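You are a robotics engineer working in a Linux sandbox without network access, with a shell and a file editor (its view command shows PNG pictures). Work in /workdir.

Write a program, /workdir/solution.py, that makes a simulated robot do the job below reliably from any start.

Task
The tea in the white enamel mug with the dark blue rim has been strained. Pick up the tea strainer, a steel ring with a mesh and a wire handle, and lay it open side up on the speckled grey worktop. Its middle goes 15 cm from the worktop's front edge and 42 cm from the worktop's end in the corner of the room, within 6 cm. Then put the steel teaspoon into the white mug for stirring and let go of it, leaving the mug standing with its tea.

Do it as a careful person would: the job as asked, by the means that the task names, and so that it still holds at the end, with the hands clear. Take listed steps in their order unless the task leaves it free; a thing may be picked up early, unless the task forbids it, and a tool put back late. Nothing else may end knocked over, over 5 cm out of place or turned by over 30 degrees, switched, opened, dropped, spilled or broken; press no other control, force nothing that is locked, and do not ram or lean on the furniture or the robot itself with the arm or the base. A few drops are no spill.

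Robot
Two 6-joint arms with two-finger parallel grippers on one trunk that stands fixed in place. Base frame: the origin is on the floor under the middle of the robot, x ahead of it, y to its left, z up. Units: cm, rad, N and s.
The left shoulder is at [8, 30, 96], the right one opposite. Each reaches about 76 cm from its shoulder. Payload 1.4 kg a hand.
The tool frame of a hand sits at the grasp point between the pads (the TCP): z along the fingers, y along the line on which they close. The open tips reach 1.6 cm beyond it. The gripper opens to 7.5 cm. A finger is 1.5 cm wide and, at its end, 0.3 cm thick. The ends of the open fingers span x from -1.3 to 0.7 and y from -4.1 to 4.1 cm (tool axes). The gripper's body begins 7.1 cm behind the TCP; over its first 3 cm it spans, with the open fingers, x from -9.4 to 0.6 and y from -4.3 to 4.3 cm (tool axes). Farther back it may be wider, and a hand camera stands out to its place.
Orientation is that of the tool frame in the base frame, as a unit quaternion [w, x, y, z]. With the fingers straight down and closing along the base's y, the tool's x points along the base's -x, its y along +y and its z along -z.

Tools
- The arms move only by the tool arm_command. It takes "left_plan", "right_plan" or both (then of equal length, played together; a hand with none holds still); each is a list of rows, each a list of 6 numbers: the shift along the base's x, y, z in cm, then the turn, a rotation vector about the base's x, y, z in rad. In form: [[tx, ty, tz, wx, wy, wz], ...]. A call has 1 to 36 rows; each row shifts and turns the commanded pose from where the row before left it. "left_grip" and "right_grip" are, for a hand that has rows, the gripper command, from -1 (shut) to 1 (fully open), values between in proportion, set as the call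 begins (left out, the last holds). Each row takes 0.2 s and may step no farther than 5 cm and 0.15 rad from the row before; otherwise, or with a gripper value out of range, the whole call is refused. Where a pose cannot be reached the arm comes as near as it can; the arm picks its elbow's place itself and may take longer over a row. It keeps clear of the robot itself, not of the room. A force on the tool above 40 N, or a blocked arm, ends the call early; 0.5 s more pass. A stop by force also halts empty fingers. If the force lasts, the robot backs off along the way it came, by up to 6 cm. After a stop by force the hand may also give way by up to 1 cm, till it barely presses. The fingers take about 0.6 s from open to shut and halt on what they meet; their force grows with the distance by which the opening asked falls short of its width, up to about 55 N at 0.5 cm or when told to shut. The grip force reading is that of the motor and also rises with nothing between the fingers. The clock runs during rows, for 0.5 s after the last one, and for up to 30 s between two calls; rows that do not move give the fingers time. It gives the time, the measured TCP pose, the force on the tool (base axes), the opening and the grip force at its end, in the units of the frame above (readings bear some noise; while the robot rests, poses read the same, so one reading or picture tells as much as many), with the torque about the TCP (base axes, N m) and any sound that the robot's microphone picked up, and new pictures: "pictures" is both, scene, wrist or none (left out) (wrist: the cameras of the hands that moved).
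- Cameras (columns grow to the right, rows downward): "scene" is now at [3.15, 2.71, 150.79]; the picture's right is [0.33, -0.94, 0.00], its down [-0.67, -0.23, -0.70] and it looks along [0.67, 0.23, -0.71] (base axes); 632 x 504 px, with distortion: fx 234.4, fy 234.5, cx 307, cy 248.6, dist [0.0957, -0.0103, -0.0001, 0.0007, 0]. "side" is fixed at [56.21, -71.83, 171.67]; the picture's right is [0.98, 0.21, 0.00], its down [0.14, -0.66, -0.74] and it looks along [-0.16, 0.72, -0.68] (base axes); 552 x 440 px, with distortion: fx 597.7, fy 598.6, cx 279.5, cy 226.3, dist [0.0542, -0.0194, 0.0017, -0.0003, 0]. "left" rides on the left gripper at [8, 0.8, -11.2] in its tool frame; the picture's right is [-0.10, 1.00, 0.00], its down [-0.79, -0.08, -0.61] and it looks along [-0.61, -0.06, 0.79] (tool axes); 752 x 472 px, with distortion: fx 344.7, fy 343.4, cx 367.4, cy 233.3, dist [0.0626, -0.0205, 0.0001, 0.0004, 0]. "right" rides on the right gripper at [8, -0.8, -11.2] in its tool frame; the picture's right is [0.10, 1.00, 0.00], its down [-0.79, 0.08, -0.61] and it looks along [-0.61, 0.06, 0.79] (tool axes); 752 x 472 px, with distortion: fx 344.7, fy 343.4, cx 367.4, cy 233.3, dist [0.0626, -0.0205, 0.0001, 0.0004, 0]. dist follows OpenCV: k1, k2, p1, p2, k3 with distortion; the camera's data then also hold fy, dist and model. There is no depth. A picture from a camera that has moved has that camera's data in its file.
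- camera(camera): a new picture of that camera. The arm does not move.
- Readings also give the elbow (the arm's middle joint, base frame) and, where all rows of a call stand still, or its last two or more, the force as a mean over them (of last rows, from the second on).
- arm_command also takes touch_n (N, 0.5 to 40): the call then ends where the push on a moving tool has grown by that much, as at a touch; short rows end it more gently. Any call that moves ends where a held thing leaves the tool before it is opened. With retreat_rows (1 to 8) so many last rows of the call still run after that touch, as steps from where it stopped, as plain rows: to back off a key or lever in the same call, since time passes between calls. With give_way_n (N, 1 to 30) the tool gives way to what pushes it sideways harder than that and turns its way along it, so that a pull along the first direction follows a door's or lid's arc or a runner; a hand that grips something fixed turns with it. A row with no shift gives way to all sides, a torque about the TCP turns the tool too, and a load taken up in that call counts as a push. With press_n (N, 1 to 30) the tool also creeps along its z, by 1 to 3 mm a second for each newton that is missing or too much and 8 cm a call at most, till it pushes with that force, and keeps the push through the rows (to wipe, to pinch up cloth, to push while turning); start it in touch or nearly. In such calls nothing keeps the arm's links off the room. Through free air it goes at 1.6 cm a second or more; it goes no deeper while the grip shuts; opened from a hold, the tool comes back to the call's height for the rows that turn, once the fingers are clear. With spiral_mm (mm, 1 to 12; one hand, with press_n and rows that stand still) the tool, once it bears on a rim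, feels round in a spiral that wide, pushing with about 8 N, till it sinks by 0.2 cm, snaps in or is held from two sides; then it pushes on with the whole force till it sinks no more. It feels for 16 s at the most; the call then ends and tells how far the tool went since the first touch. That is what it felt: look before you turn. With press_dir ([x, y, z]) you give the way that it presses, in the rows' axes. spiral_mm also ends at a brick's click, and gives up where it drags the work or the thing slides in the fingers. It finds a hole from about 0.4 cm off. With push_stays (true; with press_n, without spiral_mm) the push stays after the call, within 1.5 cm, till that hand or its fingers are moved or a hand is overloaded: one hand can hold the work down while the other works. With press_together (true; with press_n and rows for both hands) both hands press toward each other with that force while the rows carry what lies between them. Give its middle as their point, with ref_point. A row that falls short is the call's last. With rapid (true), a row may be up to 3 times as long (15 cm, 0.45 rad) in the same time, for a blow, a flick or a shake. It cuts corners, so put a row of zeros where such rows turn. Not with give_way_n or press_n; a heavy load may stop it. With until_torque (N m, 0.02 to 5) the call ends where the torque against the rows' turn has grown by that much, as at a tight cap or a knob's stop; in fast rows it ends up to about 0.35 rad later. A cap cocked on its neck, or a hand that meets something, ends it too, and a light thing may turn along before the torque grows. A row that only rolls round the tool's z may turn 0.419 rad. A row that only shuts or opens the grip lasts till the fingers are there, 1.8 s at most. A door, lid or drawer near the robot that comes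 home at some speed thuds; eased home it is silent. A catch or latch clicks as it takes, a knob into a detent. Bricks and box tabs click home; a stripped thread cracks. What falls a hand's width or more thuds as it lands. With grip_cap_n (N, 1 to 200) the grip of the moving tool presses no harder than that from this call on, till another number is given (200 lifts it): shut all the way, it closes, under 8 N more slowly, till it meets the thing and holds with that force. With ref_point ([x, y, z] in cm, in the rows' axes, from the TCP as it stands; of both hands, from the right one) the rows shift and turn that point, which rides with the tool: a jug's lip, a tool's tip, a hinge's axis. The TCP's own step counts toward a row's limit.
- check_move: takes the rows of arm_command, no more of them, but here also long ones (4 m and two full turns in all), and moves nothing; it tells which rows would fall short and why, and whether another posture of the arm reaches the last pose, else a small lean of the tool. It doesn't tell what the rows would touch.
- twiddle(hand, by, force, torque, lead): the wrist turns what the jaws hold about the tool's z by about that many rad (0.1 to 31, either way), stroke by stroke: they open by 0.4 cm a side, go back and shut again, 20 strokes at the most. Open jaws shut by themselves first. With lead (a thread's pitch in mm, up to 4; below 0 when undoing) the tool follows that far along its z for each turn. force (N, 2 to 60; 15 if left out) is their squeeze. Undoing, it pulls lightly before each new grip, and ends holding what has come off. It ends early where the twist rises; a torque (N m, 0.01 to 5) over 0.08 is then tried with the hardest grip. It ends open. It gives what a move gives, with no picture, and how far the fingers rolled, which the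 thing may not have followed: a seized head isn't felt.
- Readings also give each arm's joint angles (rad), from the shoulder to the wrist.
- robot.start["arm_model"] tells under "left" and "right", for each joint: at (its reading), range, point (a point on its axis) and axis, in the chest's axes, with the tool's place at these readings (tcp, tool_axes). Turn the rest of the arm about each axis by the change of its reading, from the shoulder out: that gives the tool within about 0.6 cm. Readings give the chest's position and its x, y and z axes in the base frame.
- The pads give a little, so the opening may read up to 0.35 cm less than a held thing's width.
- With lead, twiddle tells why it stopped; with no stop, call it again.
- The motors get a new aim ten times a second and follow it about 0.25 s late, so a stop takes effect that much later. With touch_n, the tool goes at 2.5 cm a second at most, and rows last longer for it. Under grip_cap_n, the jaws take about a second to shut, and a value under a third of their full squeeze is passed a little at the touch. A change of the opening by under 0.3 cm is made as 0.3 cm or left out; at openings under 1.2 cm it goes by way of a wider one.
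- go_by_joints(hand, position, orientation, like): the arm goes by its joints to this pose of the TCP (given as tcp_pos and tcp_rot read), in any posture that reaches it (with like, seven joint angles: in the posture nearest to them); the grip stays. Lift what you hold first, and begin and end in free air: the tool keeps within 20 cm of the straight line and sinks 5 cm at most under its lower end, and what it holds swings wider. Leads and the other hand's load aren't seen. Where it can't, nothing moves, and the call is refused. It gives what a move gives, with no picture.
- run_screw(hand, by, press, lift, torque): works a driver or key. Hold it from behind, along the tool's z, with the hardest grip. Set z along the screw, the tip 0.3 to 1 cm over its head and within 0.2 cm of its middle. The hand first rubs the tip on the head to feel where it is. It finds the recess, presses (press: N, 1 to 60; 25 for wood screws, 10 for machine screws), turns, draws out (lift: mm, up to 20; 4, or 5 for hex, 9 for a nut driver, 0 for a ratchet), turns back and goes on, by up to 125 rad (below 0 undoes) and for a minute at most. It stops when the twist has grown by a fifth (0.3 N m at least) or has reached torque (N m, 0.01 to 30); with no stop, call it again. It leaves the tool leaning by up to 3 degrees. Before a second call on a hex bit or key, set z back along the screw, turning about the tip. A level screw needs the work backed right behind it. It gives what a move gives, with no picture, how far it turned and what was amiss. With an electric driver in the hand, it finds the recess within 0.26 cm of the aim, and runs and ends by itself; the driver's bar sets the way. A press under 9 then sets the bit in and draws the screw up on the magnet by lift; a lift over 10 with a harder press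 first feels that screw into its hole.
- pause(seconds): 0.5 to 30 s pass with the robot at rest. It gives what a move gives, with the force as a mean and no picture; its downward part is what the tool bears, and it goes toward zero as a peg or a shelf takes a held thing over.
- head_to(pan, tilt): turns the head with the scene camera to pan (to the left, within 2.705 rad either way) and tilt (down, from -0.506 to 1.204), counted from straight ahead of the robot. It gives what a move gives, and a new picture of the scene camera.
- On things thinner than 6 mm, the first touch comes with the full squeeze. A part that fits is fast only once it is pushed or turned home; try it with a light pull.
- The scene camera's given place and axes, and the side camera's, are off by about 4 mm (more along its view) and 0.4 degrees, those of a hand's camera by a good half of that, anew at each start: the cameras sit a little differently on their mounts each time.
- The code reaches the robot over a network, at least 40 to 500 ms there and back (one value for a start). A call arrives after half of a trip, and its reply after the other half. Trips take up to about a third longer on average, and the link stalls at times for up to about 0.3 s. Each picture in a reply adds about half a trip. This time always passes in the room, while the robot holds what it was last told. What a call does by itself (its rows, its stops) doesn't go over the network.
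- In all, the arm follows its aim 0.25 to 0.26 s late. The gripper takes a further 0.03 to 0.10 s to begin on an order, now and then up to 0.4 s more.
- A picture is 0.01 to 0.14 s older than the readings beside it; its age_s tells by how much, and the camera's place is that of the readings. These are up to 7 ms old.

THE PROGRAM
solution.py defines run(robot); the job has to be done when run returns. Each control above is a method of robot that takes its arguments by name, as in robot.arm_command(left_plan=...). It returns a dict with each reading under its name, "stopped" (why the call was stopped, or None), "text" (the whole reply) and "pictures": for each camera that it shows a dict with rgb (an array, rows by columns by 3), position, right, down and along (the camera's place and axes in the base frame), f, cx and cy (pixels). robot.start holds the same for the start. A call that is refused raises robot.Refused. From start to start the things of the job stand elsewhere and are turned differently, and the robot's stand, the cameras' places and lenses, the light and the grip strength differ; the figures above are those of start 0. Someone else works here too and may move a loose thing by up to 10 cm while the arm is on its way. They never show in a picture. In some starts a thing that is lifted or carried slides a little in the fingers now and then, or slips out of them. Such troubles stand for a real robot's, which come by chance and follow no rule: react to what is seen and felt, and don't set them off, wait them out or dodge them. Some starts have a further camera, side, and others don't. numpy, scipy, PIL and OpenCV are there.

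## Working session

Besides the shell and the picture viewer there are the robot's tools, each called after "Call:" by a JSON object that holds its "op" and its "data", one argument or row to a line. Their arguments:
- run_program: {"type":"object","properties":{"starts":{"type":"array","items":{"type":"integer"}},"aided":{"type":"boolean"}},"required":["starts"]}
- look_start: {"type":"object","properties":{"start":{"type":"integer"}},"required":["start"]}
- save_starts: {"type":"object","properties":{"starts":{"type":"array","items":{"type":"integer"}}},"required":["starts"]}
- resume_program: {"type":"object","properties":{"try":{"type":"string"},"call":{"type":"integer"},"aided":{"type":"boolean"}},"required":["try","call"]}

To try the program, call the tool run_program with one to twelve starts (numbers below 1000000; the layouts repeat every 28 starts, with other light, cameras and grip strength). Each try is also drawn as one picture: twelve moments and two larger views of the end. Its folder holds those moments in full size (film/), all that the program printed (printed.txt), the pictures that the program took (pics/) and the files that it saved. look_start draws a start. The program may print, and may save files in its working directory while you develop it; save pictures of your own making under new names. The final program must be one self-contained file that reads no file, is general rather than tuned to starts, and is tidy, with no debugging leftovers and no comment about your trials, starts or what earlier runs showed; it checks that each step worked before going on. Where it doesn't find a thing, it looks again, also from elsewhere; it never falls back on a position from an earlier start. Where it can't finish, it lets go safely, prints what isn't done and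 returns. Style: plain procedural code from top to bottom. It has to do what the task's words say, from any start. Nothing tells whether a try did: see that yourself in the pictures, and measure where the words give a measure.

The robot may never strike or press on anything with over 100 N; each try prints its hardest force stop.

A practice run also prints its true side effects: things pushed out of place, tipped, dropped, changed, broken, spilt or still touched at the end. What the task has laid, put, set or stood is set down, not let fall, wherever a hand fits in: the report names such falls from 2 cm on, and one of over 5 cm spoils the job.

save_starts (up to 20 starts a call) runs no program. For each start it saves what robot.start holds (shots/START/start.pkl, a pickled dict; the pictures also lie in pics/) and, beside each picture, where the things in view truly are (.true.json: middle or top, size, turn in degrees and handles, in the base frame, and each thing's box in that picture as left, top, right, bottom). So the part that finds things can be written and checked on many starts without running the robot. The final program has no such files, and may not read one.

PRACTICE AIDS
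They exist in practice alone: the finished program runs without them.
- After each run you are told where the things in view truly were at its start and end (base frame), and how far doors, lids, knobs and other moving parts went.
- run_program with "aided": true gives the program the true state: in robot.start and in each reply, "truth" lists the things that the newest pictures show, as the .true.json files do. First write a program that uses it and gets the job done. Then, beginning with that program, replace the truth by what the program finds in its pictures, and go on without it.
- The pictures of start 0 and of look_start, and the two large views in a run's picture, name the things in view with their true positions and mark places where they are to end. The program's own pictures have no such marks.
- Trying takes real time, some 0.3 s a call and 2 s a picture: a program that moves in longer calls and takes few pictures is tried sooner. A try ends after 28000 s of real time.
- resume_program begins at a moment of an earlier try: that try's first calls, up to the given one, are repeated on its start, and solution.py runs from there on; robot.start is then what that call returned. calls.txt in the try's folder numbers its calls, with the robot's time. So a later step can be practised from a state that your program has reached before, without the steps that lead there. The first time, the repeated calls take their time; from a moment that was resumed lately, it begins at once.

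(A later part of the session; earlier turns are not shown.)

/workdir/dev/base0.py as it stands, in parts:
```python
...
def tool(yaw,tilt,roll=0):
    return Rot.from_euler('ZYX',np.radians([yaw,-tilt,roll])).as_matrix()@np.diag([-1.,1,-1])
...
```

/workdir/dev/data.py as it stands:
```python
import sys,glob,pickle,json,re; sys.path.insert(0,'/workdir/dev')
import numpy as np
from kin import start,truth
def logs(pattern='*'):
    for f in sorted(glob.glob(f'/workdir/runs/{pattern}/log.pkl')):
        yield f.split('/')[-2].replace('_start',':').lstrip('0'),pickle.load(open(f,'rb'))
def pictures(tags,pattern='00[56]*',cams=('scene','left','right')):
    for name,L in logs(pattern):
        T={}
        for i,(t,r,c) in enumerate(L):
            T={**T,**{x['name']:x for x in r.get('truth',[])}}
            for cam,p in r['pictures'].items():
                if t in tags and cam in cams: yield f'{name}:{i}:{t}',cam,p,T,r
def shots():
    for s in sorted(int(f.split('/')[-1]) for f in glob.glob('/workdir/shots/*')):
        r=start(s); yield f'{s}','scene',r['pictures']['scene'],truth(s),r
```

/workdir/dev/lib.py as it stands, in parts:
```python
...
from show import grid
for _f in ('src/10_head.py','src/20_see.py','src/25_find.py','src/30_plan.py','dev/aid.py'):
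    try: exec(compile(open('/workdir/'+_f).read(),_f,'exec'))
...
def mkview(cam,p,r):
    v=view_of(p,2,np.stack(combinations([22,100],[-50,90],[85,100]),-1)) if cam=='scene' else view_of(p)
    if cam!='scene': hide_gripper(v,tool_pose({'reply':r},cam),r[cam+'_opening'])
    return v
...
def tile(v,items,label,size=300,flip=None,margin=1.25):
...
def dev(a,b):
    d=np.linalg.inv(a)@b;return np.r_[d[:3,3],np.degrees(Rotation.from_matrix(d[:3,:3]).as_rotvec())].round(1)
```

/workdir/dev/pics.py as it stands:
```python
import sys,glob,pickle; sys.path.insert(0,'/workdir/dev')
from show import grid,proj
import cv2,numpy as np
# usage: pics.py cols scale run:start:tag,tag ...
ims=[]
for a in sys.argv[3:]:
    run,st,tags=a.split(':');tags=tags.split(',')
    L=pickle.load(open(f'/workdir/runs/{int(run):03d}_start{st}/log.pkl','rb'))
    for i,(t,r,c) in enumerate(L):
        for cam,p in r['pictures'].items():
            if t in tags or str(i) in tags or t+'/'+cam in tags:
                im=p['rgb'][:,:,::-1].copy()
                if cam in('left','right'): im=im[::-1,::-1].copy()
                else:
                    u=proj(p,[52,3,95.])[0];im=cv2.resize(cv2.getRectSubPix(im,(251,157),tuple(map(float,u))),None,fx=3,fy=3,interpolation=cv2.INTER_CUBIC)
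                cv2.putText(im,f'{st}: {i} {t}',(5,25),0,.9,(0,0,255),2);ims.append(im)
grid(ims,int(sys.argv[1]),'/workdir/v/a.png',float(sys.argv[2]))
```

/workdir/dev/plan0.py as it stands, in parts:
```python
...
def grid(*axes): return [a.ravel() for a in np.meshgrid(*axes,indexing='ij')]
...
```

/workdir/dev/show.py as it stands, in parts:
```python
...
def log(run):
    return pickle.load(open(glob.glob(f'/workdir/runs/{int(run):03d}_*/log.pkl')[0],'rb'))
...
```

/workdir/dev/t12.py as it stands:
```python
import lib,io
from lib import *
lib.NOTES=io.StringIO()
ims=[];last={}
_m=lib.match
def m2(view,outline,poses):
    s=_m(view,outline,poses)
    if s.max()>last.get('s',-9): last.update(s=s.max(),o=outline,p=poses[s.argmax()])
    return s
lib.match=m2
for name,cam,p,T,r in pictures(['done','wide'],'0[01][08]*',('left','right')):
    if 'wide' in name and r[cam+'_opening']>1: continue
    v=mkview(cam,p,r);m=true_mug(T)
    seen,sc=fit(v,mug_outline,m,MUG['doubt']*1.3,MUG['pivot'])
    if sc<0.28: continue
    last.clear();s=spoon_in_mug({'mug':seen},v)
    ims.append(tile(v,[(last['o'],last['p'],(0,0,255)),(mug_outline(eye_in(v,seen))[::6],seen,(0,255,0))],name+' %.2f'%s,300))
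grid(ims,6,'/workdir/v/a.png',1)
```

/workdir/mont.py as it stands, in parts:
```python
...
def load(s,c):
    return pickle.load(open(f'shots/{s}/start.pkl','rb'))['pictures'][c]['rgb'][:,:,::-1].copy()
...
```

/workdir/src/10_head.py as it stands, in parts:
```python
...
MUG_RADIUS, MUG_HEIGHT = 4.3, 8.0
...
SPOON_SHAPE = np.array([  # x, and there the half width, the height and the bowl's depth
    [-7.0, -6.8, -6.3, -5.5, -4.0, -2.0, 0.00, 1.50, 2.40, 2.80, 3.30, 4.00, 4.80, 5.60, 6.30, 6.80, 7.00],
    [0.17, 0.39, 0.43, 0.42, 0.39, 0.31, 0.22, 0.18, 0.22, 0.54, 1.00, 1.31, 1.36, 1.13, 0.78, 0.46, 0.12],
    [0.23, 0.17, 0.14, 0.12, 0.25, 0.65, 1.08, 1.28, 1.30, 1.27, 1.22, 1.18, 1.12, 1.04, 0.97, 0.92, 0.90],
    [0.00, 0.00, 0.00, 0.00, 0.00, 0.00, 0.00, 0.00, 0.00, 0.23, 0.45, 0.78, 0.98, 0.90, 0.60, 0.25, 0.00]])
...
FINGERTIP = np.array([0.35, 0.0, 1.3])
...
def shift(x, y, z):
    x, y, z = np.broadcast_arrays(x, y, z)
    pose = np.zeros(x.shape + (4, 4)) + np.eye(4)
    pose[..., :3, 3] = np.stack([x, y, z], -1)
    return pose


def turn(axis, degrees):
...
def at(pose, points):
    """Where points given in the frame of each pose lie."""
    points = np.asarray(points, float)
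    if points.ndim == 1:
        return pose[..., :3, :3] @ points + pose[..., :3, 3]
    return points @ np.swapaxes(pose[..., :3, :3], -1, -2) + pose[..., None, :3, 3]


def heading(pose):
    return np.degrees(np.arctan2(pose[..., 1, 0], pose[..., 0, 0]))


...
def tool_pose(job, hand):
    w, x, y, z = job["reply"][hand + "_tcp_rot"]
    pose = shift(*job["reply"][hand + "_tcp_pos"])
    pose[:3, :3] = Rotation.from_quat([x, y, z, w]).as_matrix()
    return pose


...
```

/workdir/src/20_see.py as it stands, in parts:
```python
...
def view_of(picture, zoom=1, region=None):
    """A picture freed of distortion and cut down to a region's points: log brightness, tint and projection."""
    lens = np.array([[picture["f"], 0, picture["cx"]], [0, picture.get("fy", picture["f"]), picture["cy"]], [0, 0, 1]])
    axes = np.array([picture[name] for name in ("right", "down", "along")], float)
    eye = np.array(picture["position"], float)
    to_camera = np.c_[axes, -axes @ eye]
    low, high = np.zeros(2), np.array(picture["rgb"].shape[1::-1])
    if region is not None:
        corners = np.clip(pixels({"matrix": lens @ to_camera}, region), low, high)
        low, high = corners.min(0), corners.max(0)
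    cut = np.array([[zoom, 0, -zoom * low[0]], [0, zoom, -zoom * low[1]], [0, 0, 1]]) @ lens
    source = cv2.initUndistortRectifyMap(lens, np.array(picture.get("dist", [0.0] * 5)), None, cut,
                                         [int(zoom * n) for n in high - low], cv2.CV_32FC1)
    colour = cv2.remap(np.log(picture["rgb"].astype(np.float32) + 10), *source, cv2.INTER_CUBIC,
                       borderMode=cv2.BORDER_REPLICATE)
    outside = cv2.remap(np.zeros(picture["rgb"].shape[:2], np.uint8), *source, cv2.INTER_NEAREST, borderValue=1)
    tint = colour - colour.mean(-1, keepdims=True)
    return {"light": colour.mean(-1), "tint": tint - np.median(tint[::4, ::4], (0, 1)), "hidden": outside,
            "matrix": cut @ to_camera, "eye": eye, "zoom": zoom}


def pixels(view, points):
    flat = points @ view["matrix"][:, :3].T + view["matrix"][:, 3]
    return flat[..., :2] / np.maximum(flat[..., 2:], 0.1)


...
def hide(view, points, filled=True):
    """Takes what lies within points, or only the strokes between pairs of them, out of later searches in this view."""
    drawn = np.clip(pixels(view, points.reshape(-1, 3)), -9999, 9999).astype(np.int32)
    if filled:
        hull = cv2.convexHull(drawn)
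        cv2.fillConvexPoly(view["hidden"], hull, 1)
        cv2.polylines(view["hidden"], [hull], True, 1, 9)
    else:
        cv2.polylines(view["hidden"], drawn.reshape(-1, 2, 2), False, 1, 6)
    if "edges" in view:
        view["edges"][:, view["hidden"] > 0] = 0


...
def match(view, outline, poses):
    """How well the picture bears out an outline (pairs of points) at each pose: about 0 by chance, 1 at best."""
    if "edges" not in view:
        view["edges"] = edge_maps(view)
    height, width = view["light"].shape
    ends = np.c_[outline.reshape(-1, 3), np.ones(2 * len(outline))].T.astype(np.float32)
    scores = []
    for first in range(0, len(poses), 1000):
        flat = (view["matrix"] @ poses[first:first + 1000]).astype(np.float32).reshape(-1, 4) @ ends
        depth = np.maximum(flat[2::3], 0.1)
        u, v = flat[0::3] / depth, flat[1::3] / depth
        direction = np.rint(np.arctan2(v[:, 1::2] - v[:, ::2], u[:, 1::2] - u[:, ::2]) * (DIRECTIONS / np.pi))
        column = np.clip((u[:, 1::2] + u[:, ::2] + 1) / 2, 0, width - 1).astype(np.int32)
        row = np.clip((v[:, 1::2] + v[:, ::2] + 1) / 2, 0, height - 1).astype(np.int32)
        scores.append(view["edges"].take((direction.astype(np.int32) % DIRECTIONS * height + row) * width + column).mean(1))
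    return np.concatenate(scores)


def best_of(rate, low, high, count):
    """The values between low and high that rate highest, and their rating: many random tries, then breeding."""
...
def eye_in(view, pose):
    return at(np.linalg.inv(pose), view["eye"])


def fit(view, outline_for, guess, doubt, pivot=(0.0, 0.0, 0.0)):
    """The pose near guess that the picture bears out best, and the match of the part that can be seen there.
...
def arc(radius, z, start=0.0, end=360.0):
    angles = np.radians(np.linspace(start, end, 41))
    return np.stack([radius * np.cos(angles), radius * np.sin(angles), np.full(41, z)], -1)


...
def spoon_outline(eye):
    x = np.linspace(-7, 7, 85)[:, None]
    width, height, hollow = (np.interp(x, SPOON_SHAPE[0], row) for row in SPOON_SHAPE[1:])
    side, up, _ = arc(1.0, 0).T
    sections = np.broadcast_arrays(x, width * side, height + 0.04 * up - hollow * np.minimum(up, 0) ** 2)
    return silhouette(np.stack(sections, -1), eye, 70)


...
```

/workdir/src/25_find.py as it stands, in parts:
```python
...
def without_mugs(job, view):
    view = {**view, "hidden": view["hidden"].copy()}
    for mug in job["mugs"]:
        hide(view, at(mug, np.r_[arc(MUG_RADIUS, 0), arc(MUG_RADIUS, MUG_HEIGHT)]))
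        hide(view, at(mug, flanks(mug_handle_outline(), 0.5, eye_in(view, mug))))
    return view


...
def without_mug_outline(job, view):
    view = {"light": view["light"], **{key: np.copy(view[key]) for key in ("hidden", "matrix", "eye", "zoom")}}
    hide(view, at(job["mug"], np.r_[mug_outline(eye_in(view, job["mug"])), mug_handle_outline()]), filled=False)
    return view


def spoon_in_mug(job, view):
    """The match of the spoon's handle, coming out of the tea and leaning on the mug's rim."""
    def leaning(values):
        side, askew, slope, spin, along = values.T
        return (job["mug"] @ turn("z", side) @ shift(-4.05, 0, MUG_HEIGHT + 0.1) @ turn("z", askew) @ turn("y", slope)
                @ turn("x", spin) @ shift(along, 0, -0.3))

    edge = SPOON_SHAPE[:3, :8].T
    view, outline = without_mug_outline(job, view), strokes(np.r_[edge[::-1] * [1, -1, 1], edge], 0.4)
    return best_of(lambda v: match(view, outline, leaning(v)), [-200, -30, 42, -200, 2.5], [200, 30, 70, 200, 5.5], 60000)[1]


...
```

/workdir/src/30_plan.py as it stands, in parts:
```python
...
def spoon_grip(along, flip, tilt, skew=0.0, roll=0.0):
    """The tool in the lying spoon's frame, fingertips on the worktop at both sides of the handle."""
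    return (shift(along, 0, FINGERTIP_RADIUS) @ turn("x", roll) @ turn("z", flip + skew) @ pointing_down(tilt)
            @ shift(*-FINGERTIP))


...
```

View /workdir/v/a.png

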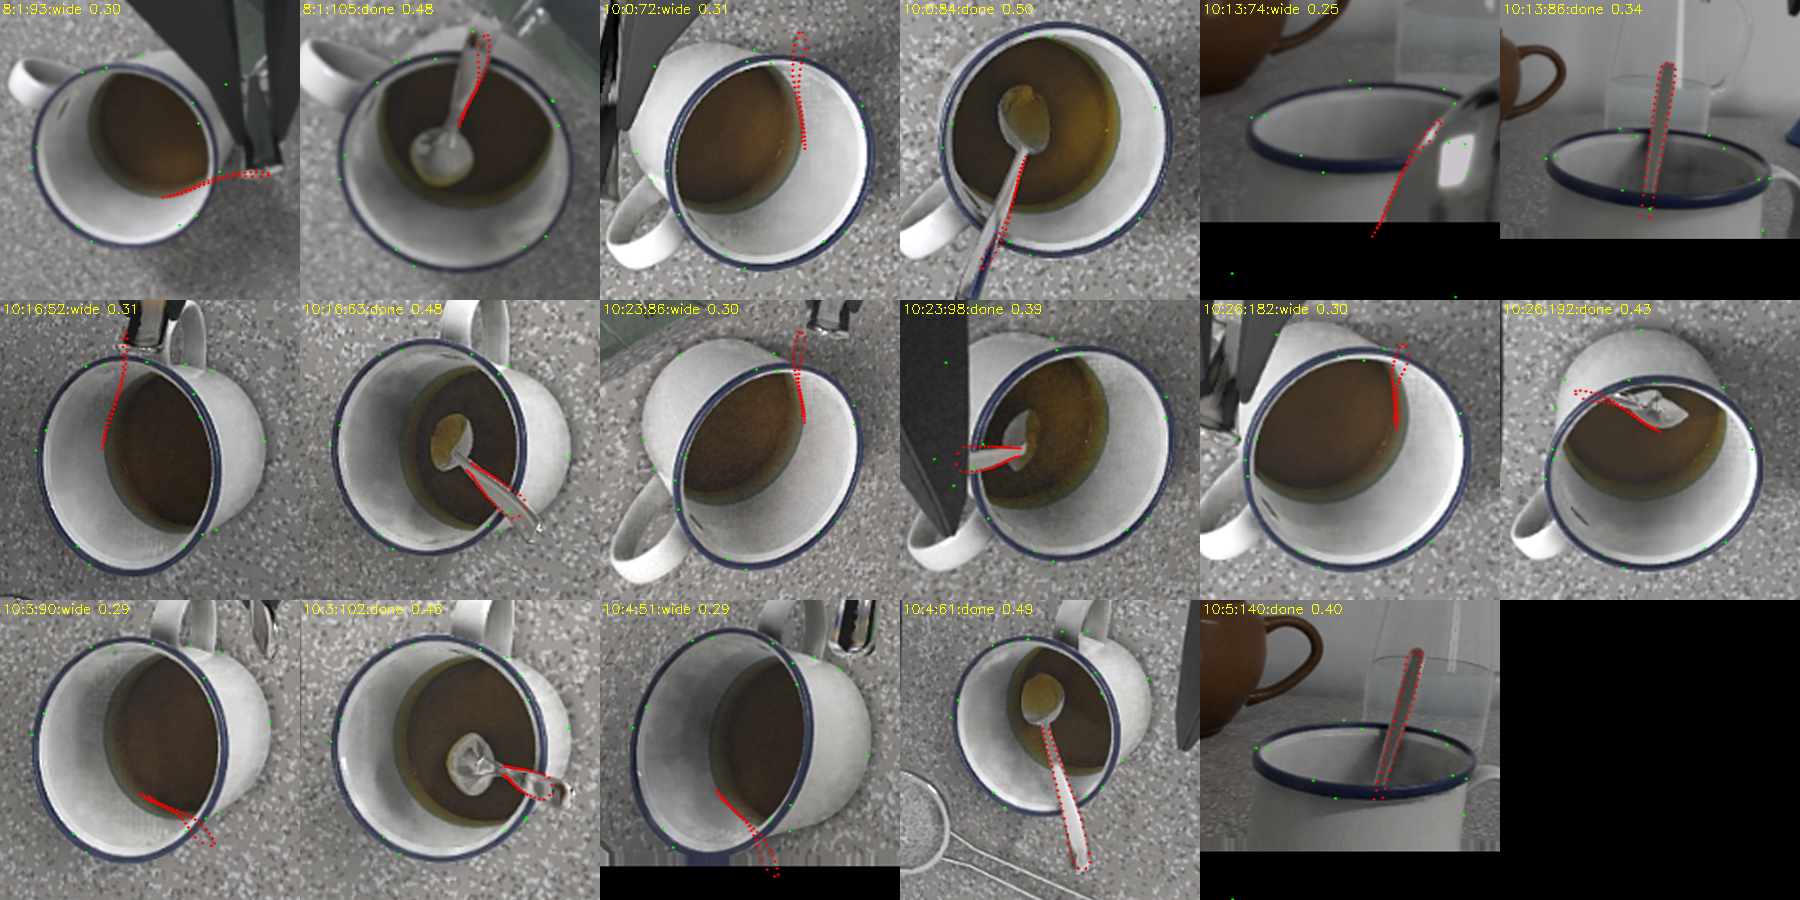

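```bash
cd /workdir && python3 - <<'E'
p='src/25_find.py';s=open(p).read()
s=s.replace('''    return best_of(lambda v: match(view, outline, leaning(v)), [-200, -30, 42, -200, 2.5], [200, 30, 70, 200, 5.5], 60000)[1]
''','''    rim = pixels(view, at(job["mug"], arc(MUG_RADIUS, MUG_HEIGHT))).astype(np.int32)
    brown = cv2.blur(view["tint"][..., 0] - view["tint"][..., 2], (3, 3)) > 0.2
    tea = cv2.findNonZero(cv2.fillConvexPoly(np.zeros_like(view["hidden"]), rim, 1) * brown)
    if tea is not None:
        cv2.polylines(view["hidden"], [cv2.convexHull(tea)], True, 1, 9)
    return best_of(lambda v: match(view, outline, leaning(v)), [-200, -20, 42, -200, 2.5], [200, 20, 70, 200, 5.5], 60000)[1]
''')
s=s.replace('''    view = {"light": view["light"], **{key: np.copy(view[key]) for key in ("hidden", "matrix", "eye", "zoom")}}
''','''    view = copy_of(view)
''').replace('view = {**view, "hidden": view["hidden"].copy()}','view = copy_of(view)')
open(p,'w').write(s)
p='src/20_see.py';s=open(p).read()
s=s.replace('''def pixels(view, points):''','''def copy_of(view):
    """A view in which more can be hidden without changing the given one."""
    return {**view, "hidden": view["hidden"].copy(), "edges": None}


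def pixels(view, points):''')
s=s.replace('''    if "edges" in view:
        view["edges"][:, view["hidden"] > 0] = 0
''','').replace('if "edges" not in view:','if view["edges"] is None:').replace('"eye": eye, "zoom": zoom}','"eye": eye, "zoom": zoom, "edges": None}')
open(p,'w').write(s)
E
cd dev; sed -i 's/    ims.append/    print(name,"%.2f"%s,end="; ");ims.append/' t12.py; python3 t12.py
```

```text
8:1:93:wide 0.13; 8:1:105:done 0.40; 10:0:72:wide 0.11; 10:0:84:done 0.42; 10:13:74:wide 0.25; 10:13:86:done 0.36; 10:16:52:wide 0.10; 10:16:63:done 0.44; 10:23:86:wide 0.12; 10:23:98:done 0.34; 10:26:182:wide 0.12; 10:26:192:done 0.35; 10:3:90:wide 0.10; 10:3:102:done 0.31; 10:4:51:wide 0.09; 10:4:61:done 0.42; 10:5:140:done 0.41; 
```

```bash
cd /workdir && for f in runs/010_*/notes.txt; do echo -n "$f" | sed 's/.*start//; s/.notes.txt/: /'; awk '/spoon plan/{p=$5"/"$6} /tip over seen/&&!/worktop/{printf "%s %s %s %s", p,$4,$5,$6;w=1} /shut/&&w{printf " o%s; ",$4;w=0}' $f; echo; done; python3 dev/pics.py 3 0.8 10:5:85,87,95 10:23:49,51,58; grep -n "" /dev/null; python3 - <<'E'
import pickle
for s in (5,23,26):
    L=pickle.load(open(f'/workdir/runs/010_start{s}/log.pkl','rb'));print(s,[(i,t) for i,(t,r,c) in enumerate(L) if t in('wide','hover','at')][4:])
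E
```

```text
0: 0/30 [-0.12 0.29 -0.43] o0.66; 
13: 180/20 [-0.16 0 -0.25] o0.7; 180/20 [-0.19 0.05 -0.21] o0.7; 
14: 180/35 [-0.47 -0.37 0.09] o0.67; 180/35 [0.29 -0.33 0.6] o0.68; 180/35 [-0.12 -0.24 0.11] o0.64; 180/35 [0.22 -0.44 0.44] o0.7; 180/35 [-0.48 -0.34 0.14] o0.65; 180/35 [-0.22 -0.59 0.05] o0.64; 180/35 [0.12 -0.32 0.6] o0.7; 180/35 [-0.25 -0.27 0.56] o0.7; 
16: 0/45 [0.21 0.04 -0.08] o0.71; 
17: 
2: 180/40 [0.53 0.19 1.44] o0.51; 180/30 [-0.46 -0.13 0.15] o0.68; 180/30 [-0.38 -0.11 0.16] o0.68; 180/30 [0.8 0.13 2.55] o0.78; 180/30 [0.93 -0.09 2.04] o0.16; 180/35 [0.34 0.38 2.01] o0.75; 180/40 [0.46 0.77 2.26] o0.7; 180/30 [-0.36 -0.07 0.6] o0.68; 
23: 0/45 [0.42 -0.09 0.49] o0.64; 0/45 [0.39 0.15 0.04] o0.7; 
24: 
26: 180/50 [0.17 -0.27 0.48] o0.18; 180/25 [-0.05 -0.07 0.76] o0.7; 180/20 [-0.12 -0.18 0.69] o0.13; 0/15 [-0.38 0.16 2.31] o0.78; 0/35 [0.14 0.25 0.61] o0.55; 0/50 [0.35 0.22 0.09] o0.62; 
3: 0/45 [1.21 -0.15 0.56] o0.52; 0/30 [0.09 -0.01 0.07] o0.12; 
4: 0/40 [0.36 -0.36 0.34] o0.62; 
5: 180/40 [-1.2 -0.16 0.12] o0.06; 180/35 [0.02 -0.05 0.91] o0.69; 180/20 [0.25 0.03 1.46] o0.72; 180/20 [0.24 -0.07 1.55] o0.74; 
5 [(32, 'wide'), (35, 'hover'), (45, 'at'), (55, 'wide'), (57, 'hover'), (66, 'at'), (85, 'wide'), (88, 'hover'), (96, 'at'), (102, 'wide'), (111, 'wide'), (114, 'hover'), (122, 'at'), (128, 'wide')]
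23 [(33, 'wide'), (35, 'hover'), (39, 'wide'), (42, 'hover'), (53, 'at'), (64, 'wide'), (66, 'hover'), (79, 'at'), (86, 'wide')]
26 [(33, 'wide'), (35, 'hover'), (47, 'at'), (66, 'wide'), (68, 'hover'), (76, 'at'), (88, 'wide'), (90, 'hover'), (99, 'at'), (111, 'wide'), (114, 'hover'), (122, 'at'), (139, 'wide'), (141, 'hover'), (152, 'at'), (163, 'wide'), (165, 'hover'), (175, 'at'), (182, 'wide')]
```

```bash
cd /workdir && python3 dev/pics.py 3 0.8 10:5:85,88,96 10:26:111,114,122 10:23:53 10:26:76,152; sed -n '/call 104/,/132 put/p' runs/010_start26/notes.txt | cut -c1-150
```

```text
  !! call 104 stopped in row 12 (right hand): the held thing left the tool; the commanded pose is now the measured one []
SETBACK 104 the right arm stopped: stopped in row 12 (right hand): the held thing left the tool; the commanded pose is now the measured one
mugs 0.39 0.27
spoon on worktop 0.45 [53.32 -9.22] -26.33
spoon plan [right 1 0 15 -12 16 6.23 to 50.6 -14 -15 15 1.73 11.14]
  look -6 0 3 0 hid 0 steep 46.78 cost 1.76
  see spoon 1 score 0.28 moved [-0.8 0.1 -0.3 -2.8 -2.4 2.1]
  see spoon 0.55 score 0.31 moved [1 -0.3 -0.8 0.4 1.4 0.7]
  touch [0.04 0.04 0.01] [9.3 7.5 8.6 10] lag 2.8
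  tip over seen [-0 0.07 1.98] over worktop 0.94
  see spoon 0.3 score 0.39 moved [0.4 -0.1 -0.3 -0 0.5 0.1]
  tip over seen [-0.38 0.16 2.31]
  125 shut open 0.78 Fz 5.7 true [52.4 -10.3 92] -10 57 off [-0.7 -1.9 0.2]
  126 lifted open 0.78 Fz -2.3 true [52.1 -10.5 95.4] -10 58 off [-0.6 -1.9 0]
  touch [0.06 0.04 0.04 0.02] [2.2 4 5 3.5 7.2] lag 1.27
  132 put open 0.78 Fz 7.2 true [49.3 -15.2 92] 10 60 off [-1.1 -1.6 0.1]
```

View /workdir/v/a.png

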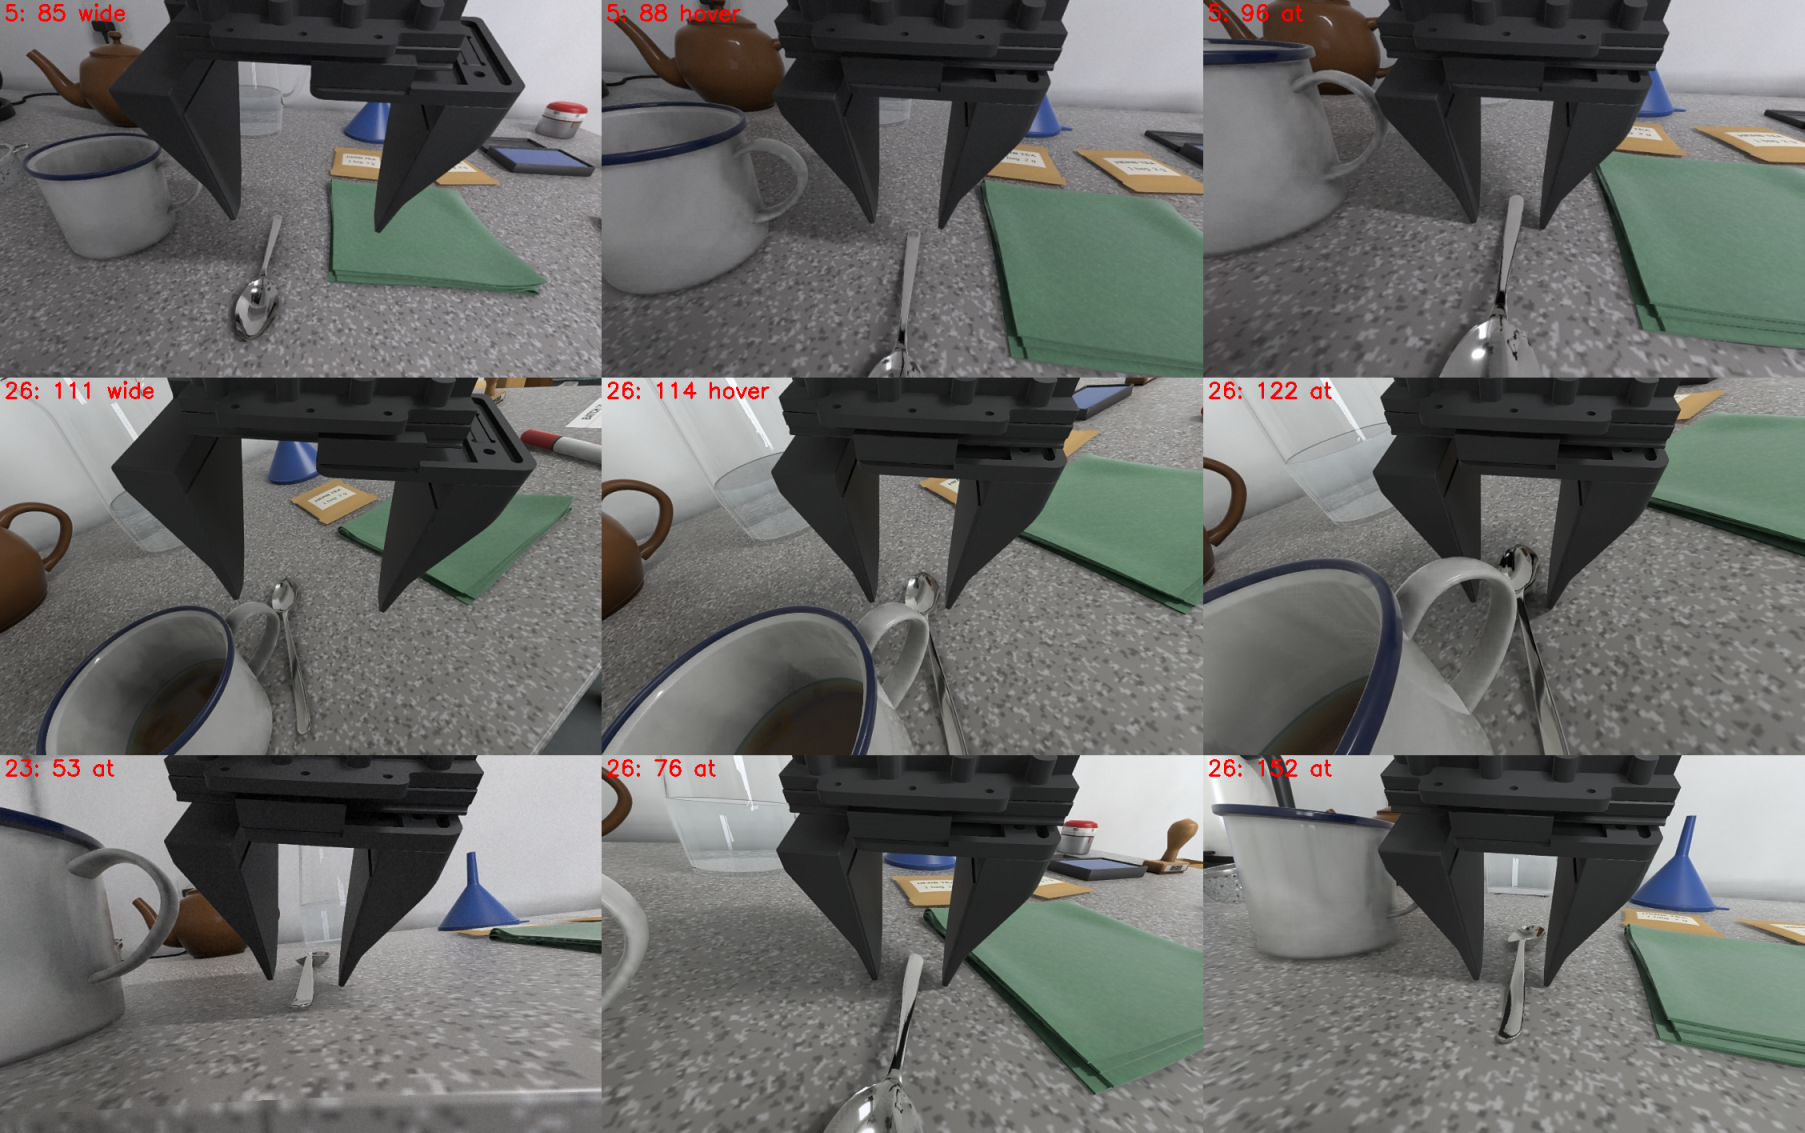

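```bash
cd /workdir/dev && cat > t13.py <<'E'
import lib,io,re
from lib import *
lib.NOTES=io.StringIO()
ims=[]
for name,L in logs('010*'):
    run,st=name.split(':')
    plans=[];P=None
    for l in open(f'/workdir/runs/{int(run):03d}_start{st}/notes.txt'):
        m=re.match(r'spoon plan \[(\w+) (\S+) (\S+) (\S+) (\S+) (\S+)',l)
        if m: P=(m[1],*map(float,m.groups()[1:]))
        if 'see spoon 0.3' in l: plans.append(P)
    ats=[(i,r) for i,(t,r,c) in enumerate(L) if t=='at' and 'right' in r['pictures']]
    for k,((i,r),P) in enumerate(zip(ats,plans)):
        if st=='14' and k>1 or st=='2' and k in(2,3,7): continue
        hand=P[0];grip=spoon_grip(*P[1:]);tool=tool_pose({'reply':r},hand)
        v=mkview(hand,r['pictures'][hand],r)
        g=tool@np.linalg.inv(grip);tip=at(tool,FINGERTIP)
        g=shift(*tip)@turn('z',heading(g))@shift(-P[1],0,-0.4-r[hand+'_opening']/2*abs(tool[2,1]))
        seen,sc=fit(v,spoon_outline,g,np.array([1.0,0.4,0.1,2,3,3]),(P[1],0,0))
        t=at(np.linalg.inv(seen),tip)
        o=L[i+3][1][hand+'_opening']
        print(name,i,P[1:],'%.2f'%sc,t.round(1),dev(g,seen)[3:],'open',o,'model w %.2f'%(2*np.interp(t[0],*SPOON_SHAPE[:2])))
        ims.append(tile(v,[(spoon_outline(eye_in(v,seen)),seen,(0,255,0))],f'{name} {i} {t[0]:.1f}',260))
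grid(ims,7,'/workdir/v/a.png',1)
E
python3 t13.py
```

```text
10:0 45 (-3.3, 0.0, 35.0, 0.0, 0.0) 0.04 [-3.1 -0.   0.5] [ 0.6  5.1 -0.2] open 7.5 model w 0.71
10:0 65 (-3.3, 0.0, 30.0, 12.0, 0.0) 0.50 [-4.   0.1  0.2] [ 2.9  0.8 -0.3] open 0.66 model w 0.78
10:13 44 (-3.3, 180.0, 20.0, 0.0, 0.0) 0.33 [-3.5 -0.   0.3] [-2.7  0.  -0.6] open 0.7 model w 0.74
10:13 68 (-3.3, 180.0, 20.0, 0.0, 0.0) 0.34 [-3.4  0.1  0.3] [1.6 2.1 0.5] open 0.7 model w 0.73
10:14 43 (-3.3, 180.0, 35.0, 0.0, -8.0) 0.27 [-3.3 -0.3  0.5] [-1.2 -2.3 -0.2] open 0.67 model w 0.72
10:14 68 (-3.3, 180.0, 35.0, 0.0, -8.0) 0.26 [-3.9 -0.4  0.5] [-0.3 -2.5  0.4] open 0.68 model w 0.77
10:16 46 (-3.3, 0.0, 45.0, 0.0, 0.0) 0.45 [-3.6  0.   0.2] [-0.1  1.8  0.6] open 0.71 model w 0.75
10:2 42 (1.0, 180.0, 40.0, 0.0, 8.0) 0.22 [-0.7  0.2  0.9] [-0.8 -0.2 -0.9] open 0.51 model w 0.51
10:2 82 (-3.3, 180.0, 30.0, 0.0, 0.0) 0.23 [-3.6 -0.2  0.4] [-1.6 -2.7 -3. ] open 0.68 model w 0.75
10:2 165 (-3.3, 180.0, 30.0, 0.0, 0.0) 0.33 [-4.6 -0.4  0.6] [-0.1 -3.3  1. ] open 0.16 model w 0.81
10:2 191 (-3.3, 180.0, 35.0, 0.0, 0.0) 0.17 [-5.  -0.1  0.5] [-0.2 -0.9  0.9] open 0.75 model w 0.82
10:2 221 (-2.2, 180.0, 40.0, 0.0, 0.0) 0.15 [-2.8 -0.6  0.5] [ 1.9  1.9 -1.3] open 0.7 model w 0.68
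10:23 53 (-3.3, 0.0, 45.0, 0.0, 8.0) 0.43 [-3.  -0.1  0.8] [-2.2  4.2  0.9] open 0.64 model w 0.70
10:23 79 (-3.3, 0.0, 45.0, 0.0, 0.0) 0.35 [-2.8  0.2  0.4] [0.4 3.2 0.2] open 0.7 model w 0.68
10:26 47 (-1.0, 180.0, 50.0, 48.0, 0.0) 0.33 [-1.  -0.4  0.7] [3.2 0.9 6.2] open 0.18 model w 0.53
10:26 76 (-3.3, 180.0, 25.0, 0.0, 0.0) 0.32 [-4.3 -0.1  0.4] [ 2.3  1.1 -1.8] open 0.7 model w 0.79
10:26 99 (-3.3, 180.0, 20.0, 0.0, -8.0) 0.26 [-3.1 -0.3  0.6] [ 1.9 -1.7  1.9] open 0.13 model w 0.70
10:26 122 (1.0, 0.0, 15.0, -12.0, 16.0) 0.35 [2.4 0.4 1.1] [-0.7 -1.3  0.3] open 0.78 model w 0.47
10:26 152 (-3.3, 0.0, 35.0, 0.0, 0.0) 0.44 [-2.3  0.3  0.6] [-4.1 -2.9 -1.4] open 0.55 model w 0.65
10:26 175 (-3.3, 0.0, 50.0, 0.0, 0.0) 0.38 [-2.2  0.2  0.4] [3.5 0.1 0.2] open 0.62 model w 0.63
10:3 59 (-3.3, 0.0, 45.0, 0.0, 0.0) 0.39 [-1.4 -0.1  0.7] [-0.3 -0.4 -0.4] open 0.52 model w 0.56
10:3 84 (-3.3, 0.0, 30.0, 0.0, 0.0) 0.46 [-3.4 -0.   0.5] [ 1.2 -1.  -0.4] open 0.12 model w 0.73
10:4 45 (-3.3, 0.0, 40.0, 0.0, 0.0) 0.42 [-2.3 -0.3  0.3] [ 0.4 -5.8  1.4] open 0.62 model w 0.65
10:5 45 (-3.3, 180.0, 40.0, 0.0, 0.0) 0.32 [-4.6 -0.2  0.4] [-2.9 -0.4  0.3] open 0.06 model w 0.80
10:5 66 (-2.2, 180.0, 35.0, 0.0, 0.0) 0.20 [-2.9 -0.2  0.5] [1.7 2.1 1.7] open 0.69 model w 0.69
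10:5 96 (-3.3, 180.0, 20.0, 0.0, 0.0) 0.38 [-4.  -0.1  0.4] [-0.  -2.5  0.6] open 0.72 model w 0.78
10:5 122 (-3.3, 180.0, 20.0, 0.0, 0.0) 0.38 [-4.1 -0.1  0.5] [-1.3 -1.9  0.8] open 0.74 model w 0.78
```

View /workdir/v/a.png

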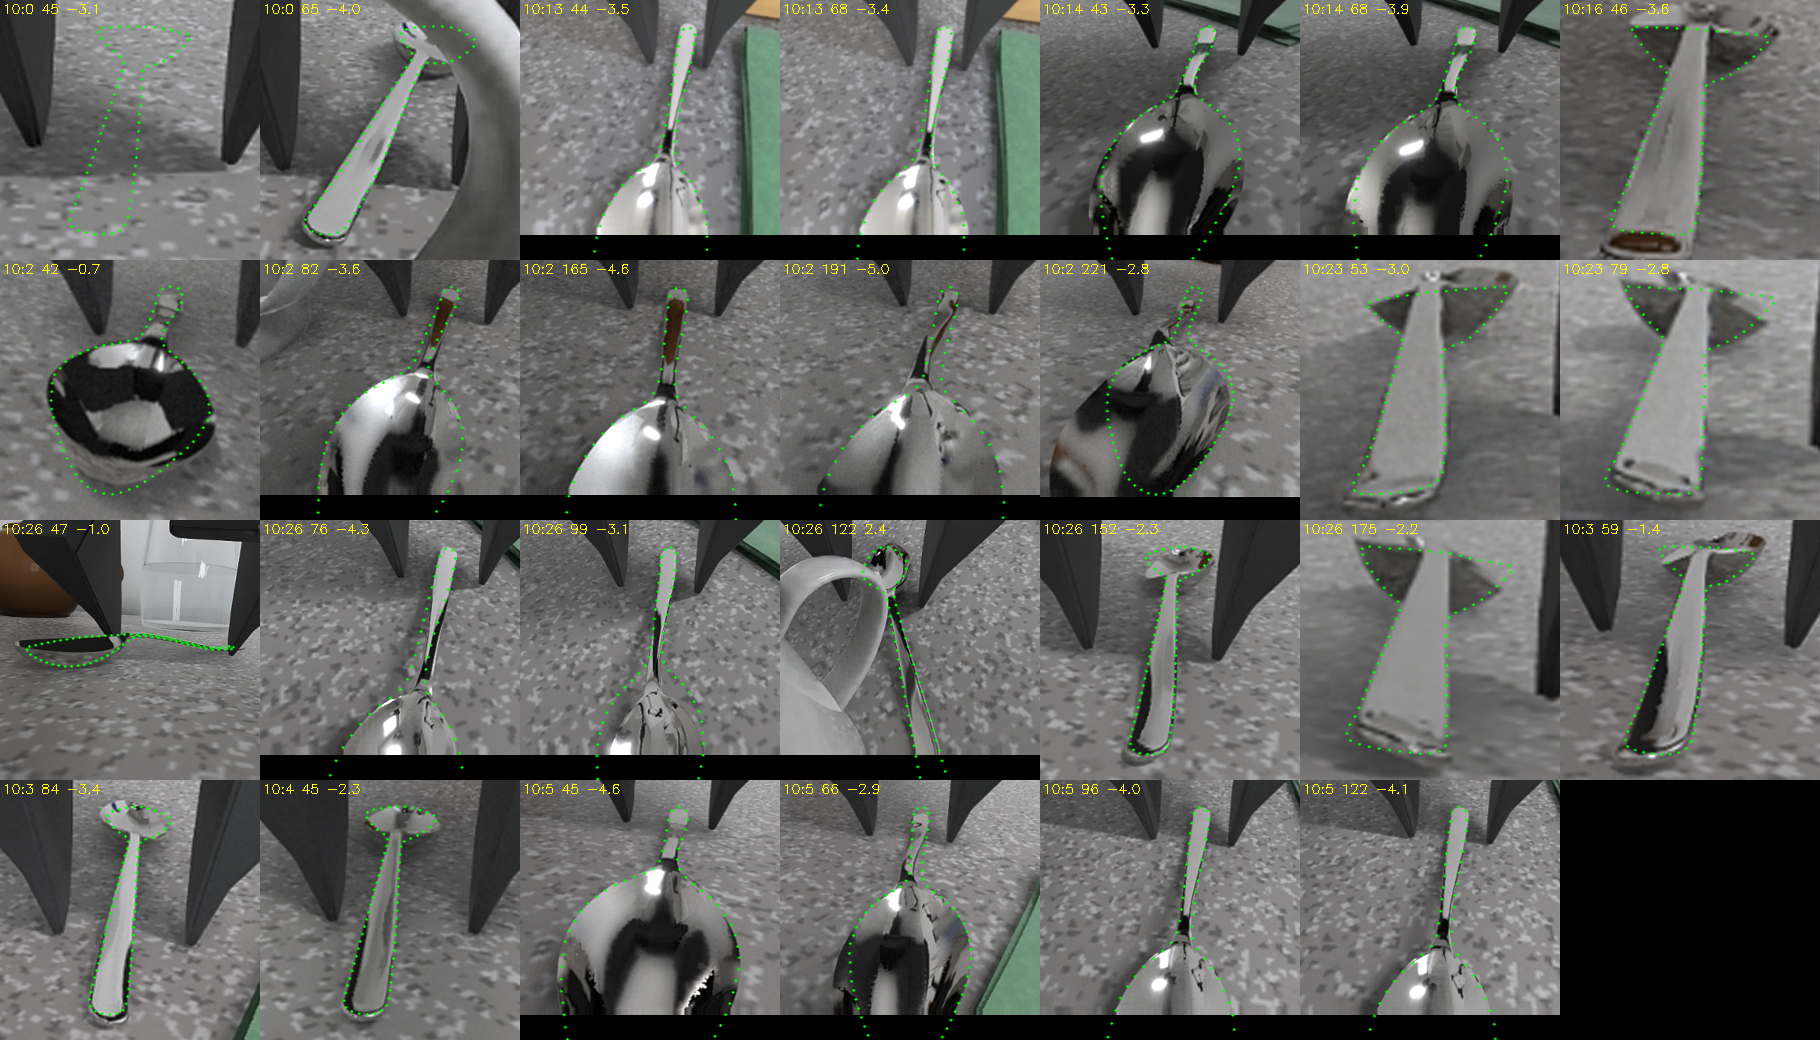

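```bash
cd /workdir && python3 - <<'E'
import pickle
for s,rg in ((23,range(53,65)),(26,range(152,158)),(3,range(59,66))):
    L=pickle.load(open(f'/workdir/runs/010_start{s}/log.pkl','rb'))
    for i in rg:
        t,r,c=L[i];T={x['name']:x for x in r['truth']}.get('teaspoon',{})
        import numpy as np
        print(s,i,t,r['time'],len(c.get('right_plan',[])),np.sum(c.get('right_plan',[[0]*6]),0)[:3].round(1),c.get('right_grip'),r['right_opening'],r['right_grip_force'],r['right_tcp_pos'],T.get('centre'),T.get('yaw'),T.get('tilt'))
E
```

```text
23 53 at 98.2 1 [0. 0. 0.] None 3.39 0.2 [60.74, -6.56, 92.37] [64.7, -6.1, 91.7] 2.0 0
23 54 arm_command 100.2 3 [0. 0. 0.] -0.5733333333333333 1.57 0.6 [60.75, -6.67, 92.22] [64.7, -6.1, 91.7] 2.0 0
23 55 arm_command 101.0 1 [ 0.   0.  -0.3] None 1.57 0.1 [60.76, -6.67, 92.2] [64.7, -6.1, 91.7] 2.0 0
23 56 arm_command 102.4 3 [0. 0. 0.] -1.0 0.64 56.9 [60.92, -6.6, 92.19] [64.9, -6.2, 91.7] 3.0 0
23 57 arm_command 104.3 6 [ 0.1 -0.1  5.5] None 0.03 57.3 [60.34, -6.8, 94.38] [64.2, -6.7, 93.2] -8.0 87
23 58 arm_command 105.7 3 [0. 0. 0.] -0.4053333333333333 2.23 0.1 [60.46, -6.73, 94.63] [63.1, -9.2, 91.7] -15.0 18
23 59 arm_command 107.5 6 [-1.8 -0.3  5.2] None 2.23 0.0 [58.76, -7.13, 99.46] [63.1, -9.2, 91.7] -15.0 18
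23 60 arm_command 112.3 20 [-38.2 -35.2   3.3] None 2.23 0.0 [20.7, -42.31, 104.37] [63.1, -9.2, 91.7] -15.0 18
23 61 arm_command 113.9 3 [0. 0. 0.] 1.0 7.51 0.0 [20.65, -42.22, 104.31] [63.1, -9.2, 91.7] -15.0 18
23 62 survey 113.9 0 [0 0 0] None 7.51 0.0 [20.65, -42.22, 104.31] [63.1, -9.2, 91.7] -15.0 18
23 63 arm_command 123.2 19 [34.9 32.4 -4.3] None 7.51 0.0 [55.27, -9.85, 100.02] [63.1, -9.2, 91.7] -15.0 18
23 64 wide 124.1 1 [0. 0. 0.] None 7.51 0.1 [55.32, -9.8, 100.03] [63.1, -9.2, 91.7] -15.0 18
26 152 at 257.0 1 [0. 0. 0.] None 3.46 0.1 [47.12, -15.01, 93.19] [49.4, -15.2, 91.7] 8.0 13
26 153 arm_command 259.1 3 [0. 0. 0.] -0.5733333333333333 1.56 0.3 [47.28, -15.14, 93.2] [49.4, -15.2, 91.7] 8.0 13
26 154 arm_command 259.9 1 [ 0.   0.  -0.1] None 1.56 0.5 [47.25, -15.09, 93.19] [49.4, -15.2, 91.7] 8.0 13
26 155 arm_command 261.3 3 [0. 0. 0.] -1.0 0.55 59.8 [47.44, -14.98, 93.22] [49.6, -15.0, 91.7] 8.0 13
26 156 arm_command 263.5 6 [ 0.  -0.1  5.4] None 0.0 46.3 [47.01, -15.19, 96.03] [48.5, -15.8, 91.7] 8.0 18
26 157 arm_command 264.9 3 [0. 0. 0.] -0.41333333333333333 2.21 0.0 [47.0, -15.18, 95.98] [48.5, -15.8, 91.7] 8.0 18
3 59 at 108.7 1 [0. 0. 0.] None 3.44 0.1 [47.39, -15.96, 93.48] [48.9, -15.8, 91.7] 21.0 13
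3 60 arm_command 110.7 3 [0. 0. 0.] -0.5733333333333333 1.64 0.0 [47.59, -15.91, 93.47] [48.9, -15.8, 91.7] 21.0 13
3 61 arm_command 111.5 1 [ 0.   0.  -0.1] None 1.64 0.1 [47.59, -15.91, 93.47] [48.9, -15.8, 91.7] 21.0 13
3 62 arm_command 112.9 3 [0. 0. 0.] -1.0 0.52 54.8 [47.92, -15.8, 93.53] [49.3, -16.0, 91.7] 21.0 13
3 63 arm_command 114.8 6 [ 0.3 -0.1  5.2] None 0.68 0.0 [47.33, -16.12, 95.99] [48.4, -16.3, 93.1] 19.0 21
3 64 arm_command 116.0 26 [-6.7 13.  14.3] None 0.0 39.1 [47.41, -15.97, 96.29] [48.3, -17.0, 91.7] 21.0 18
3 65 arm_command 117.4 3 [0. 0. 0.] -0.41333333333333333 2.2 0.0 [47.41, -15.99, 96.3] [48.3, -17.0, 91.7] 21.0 18
```

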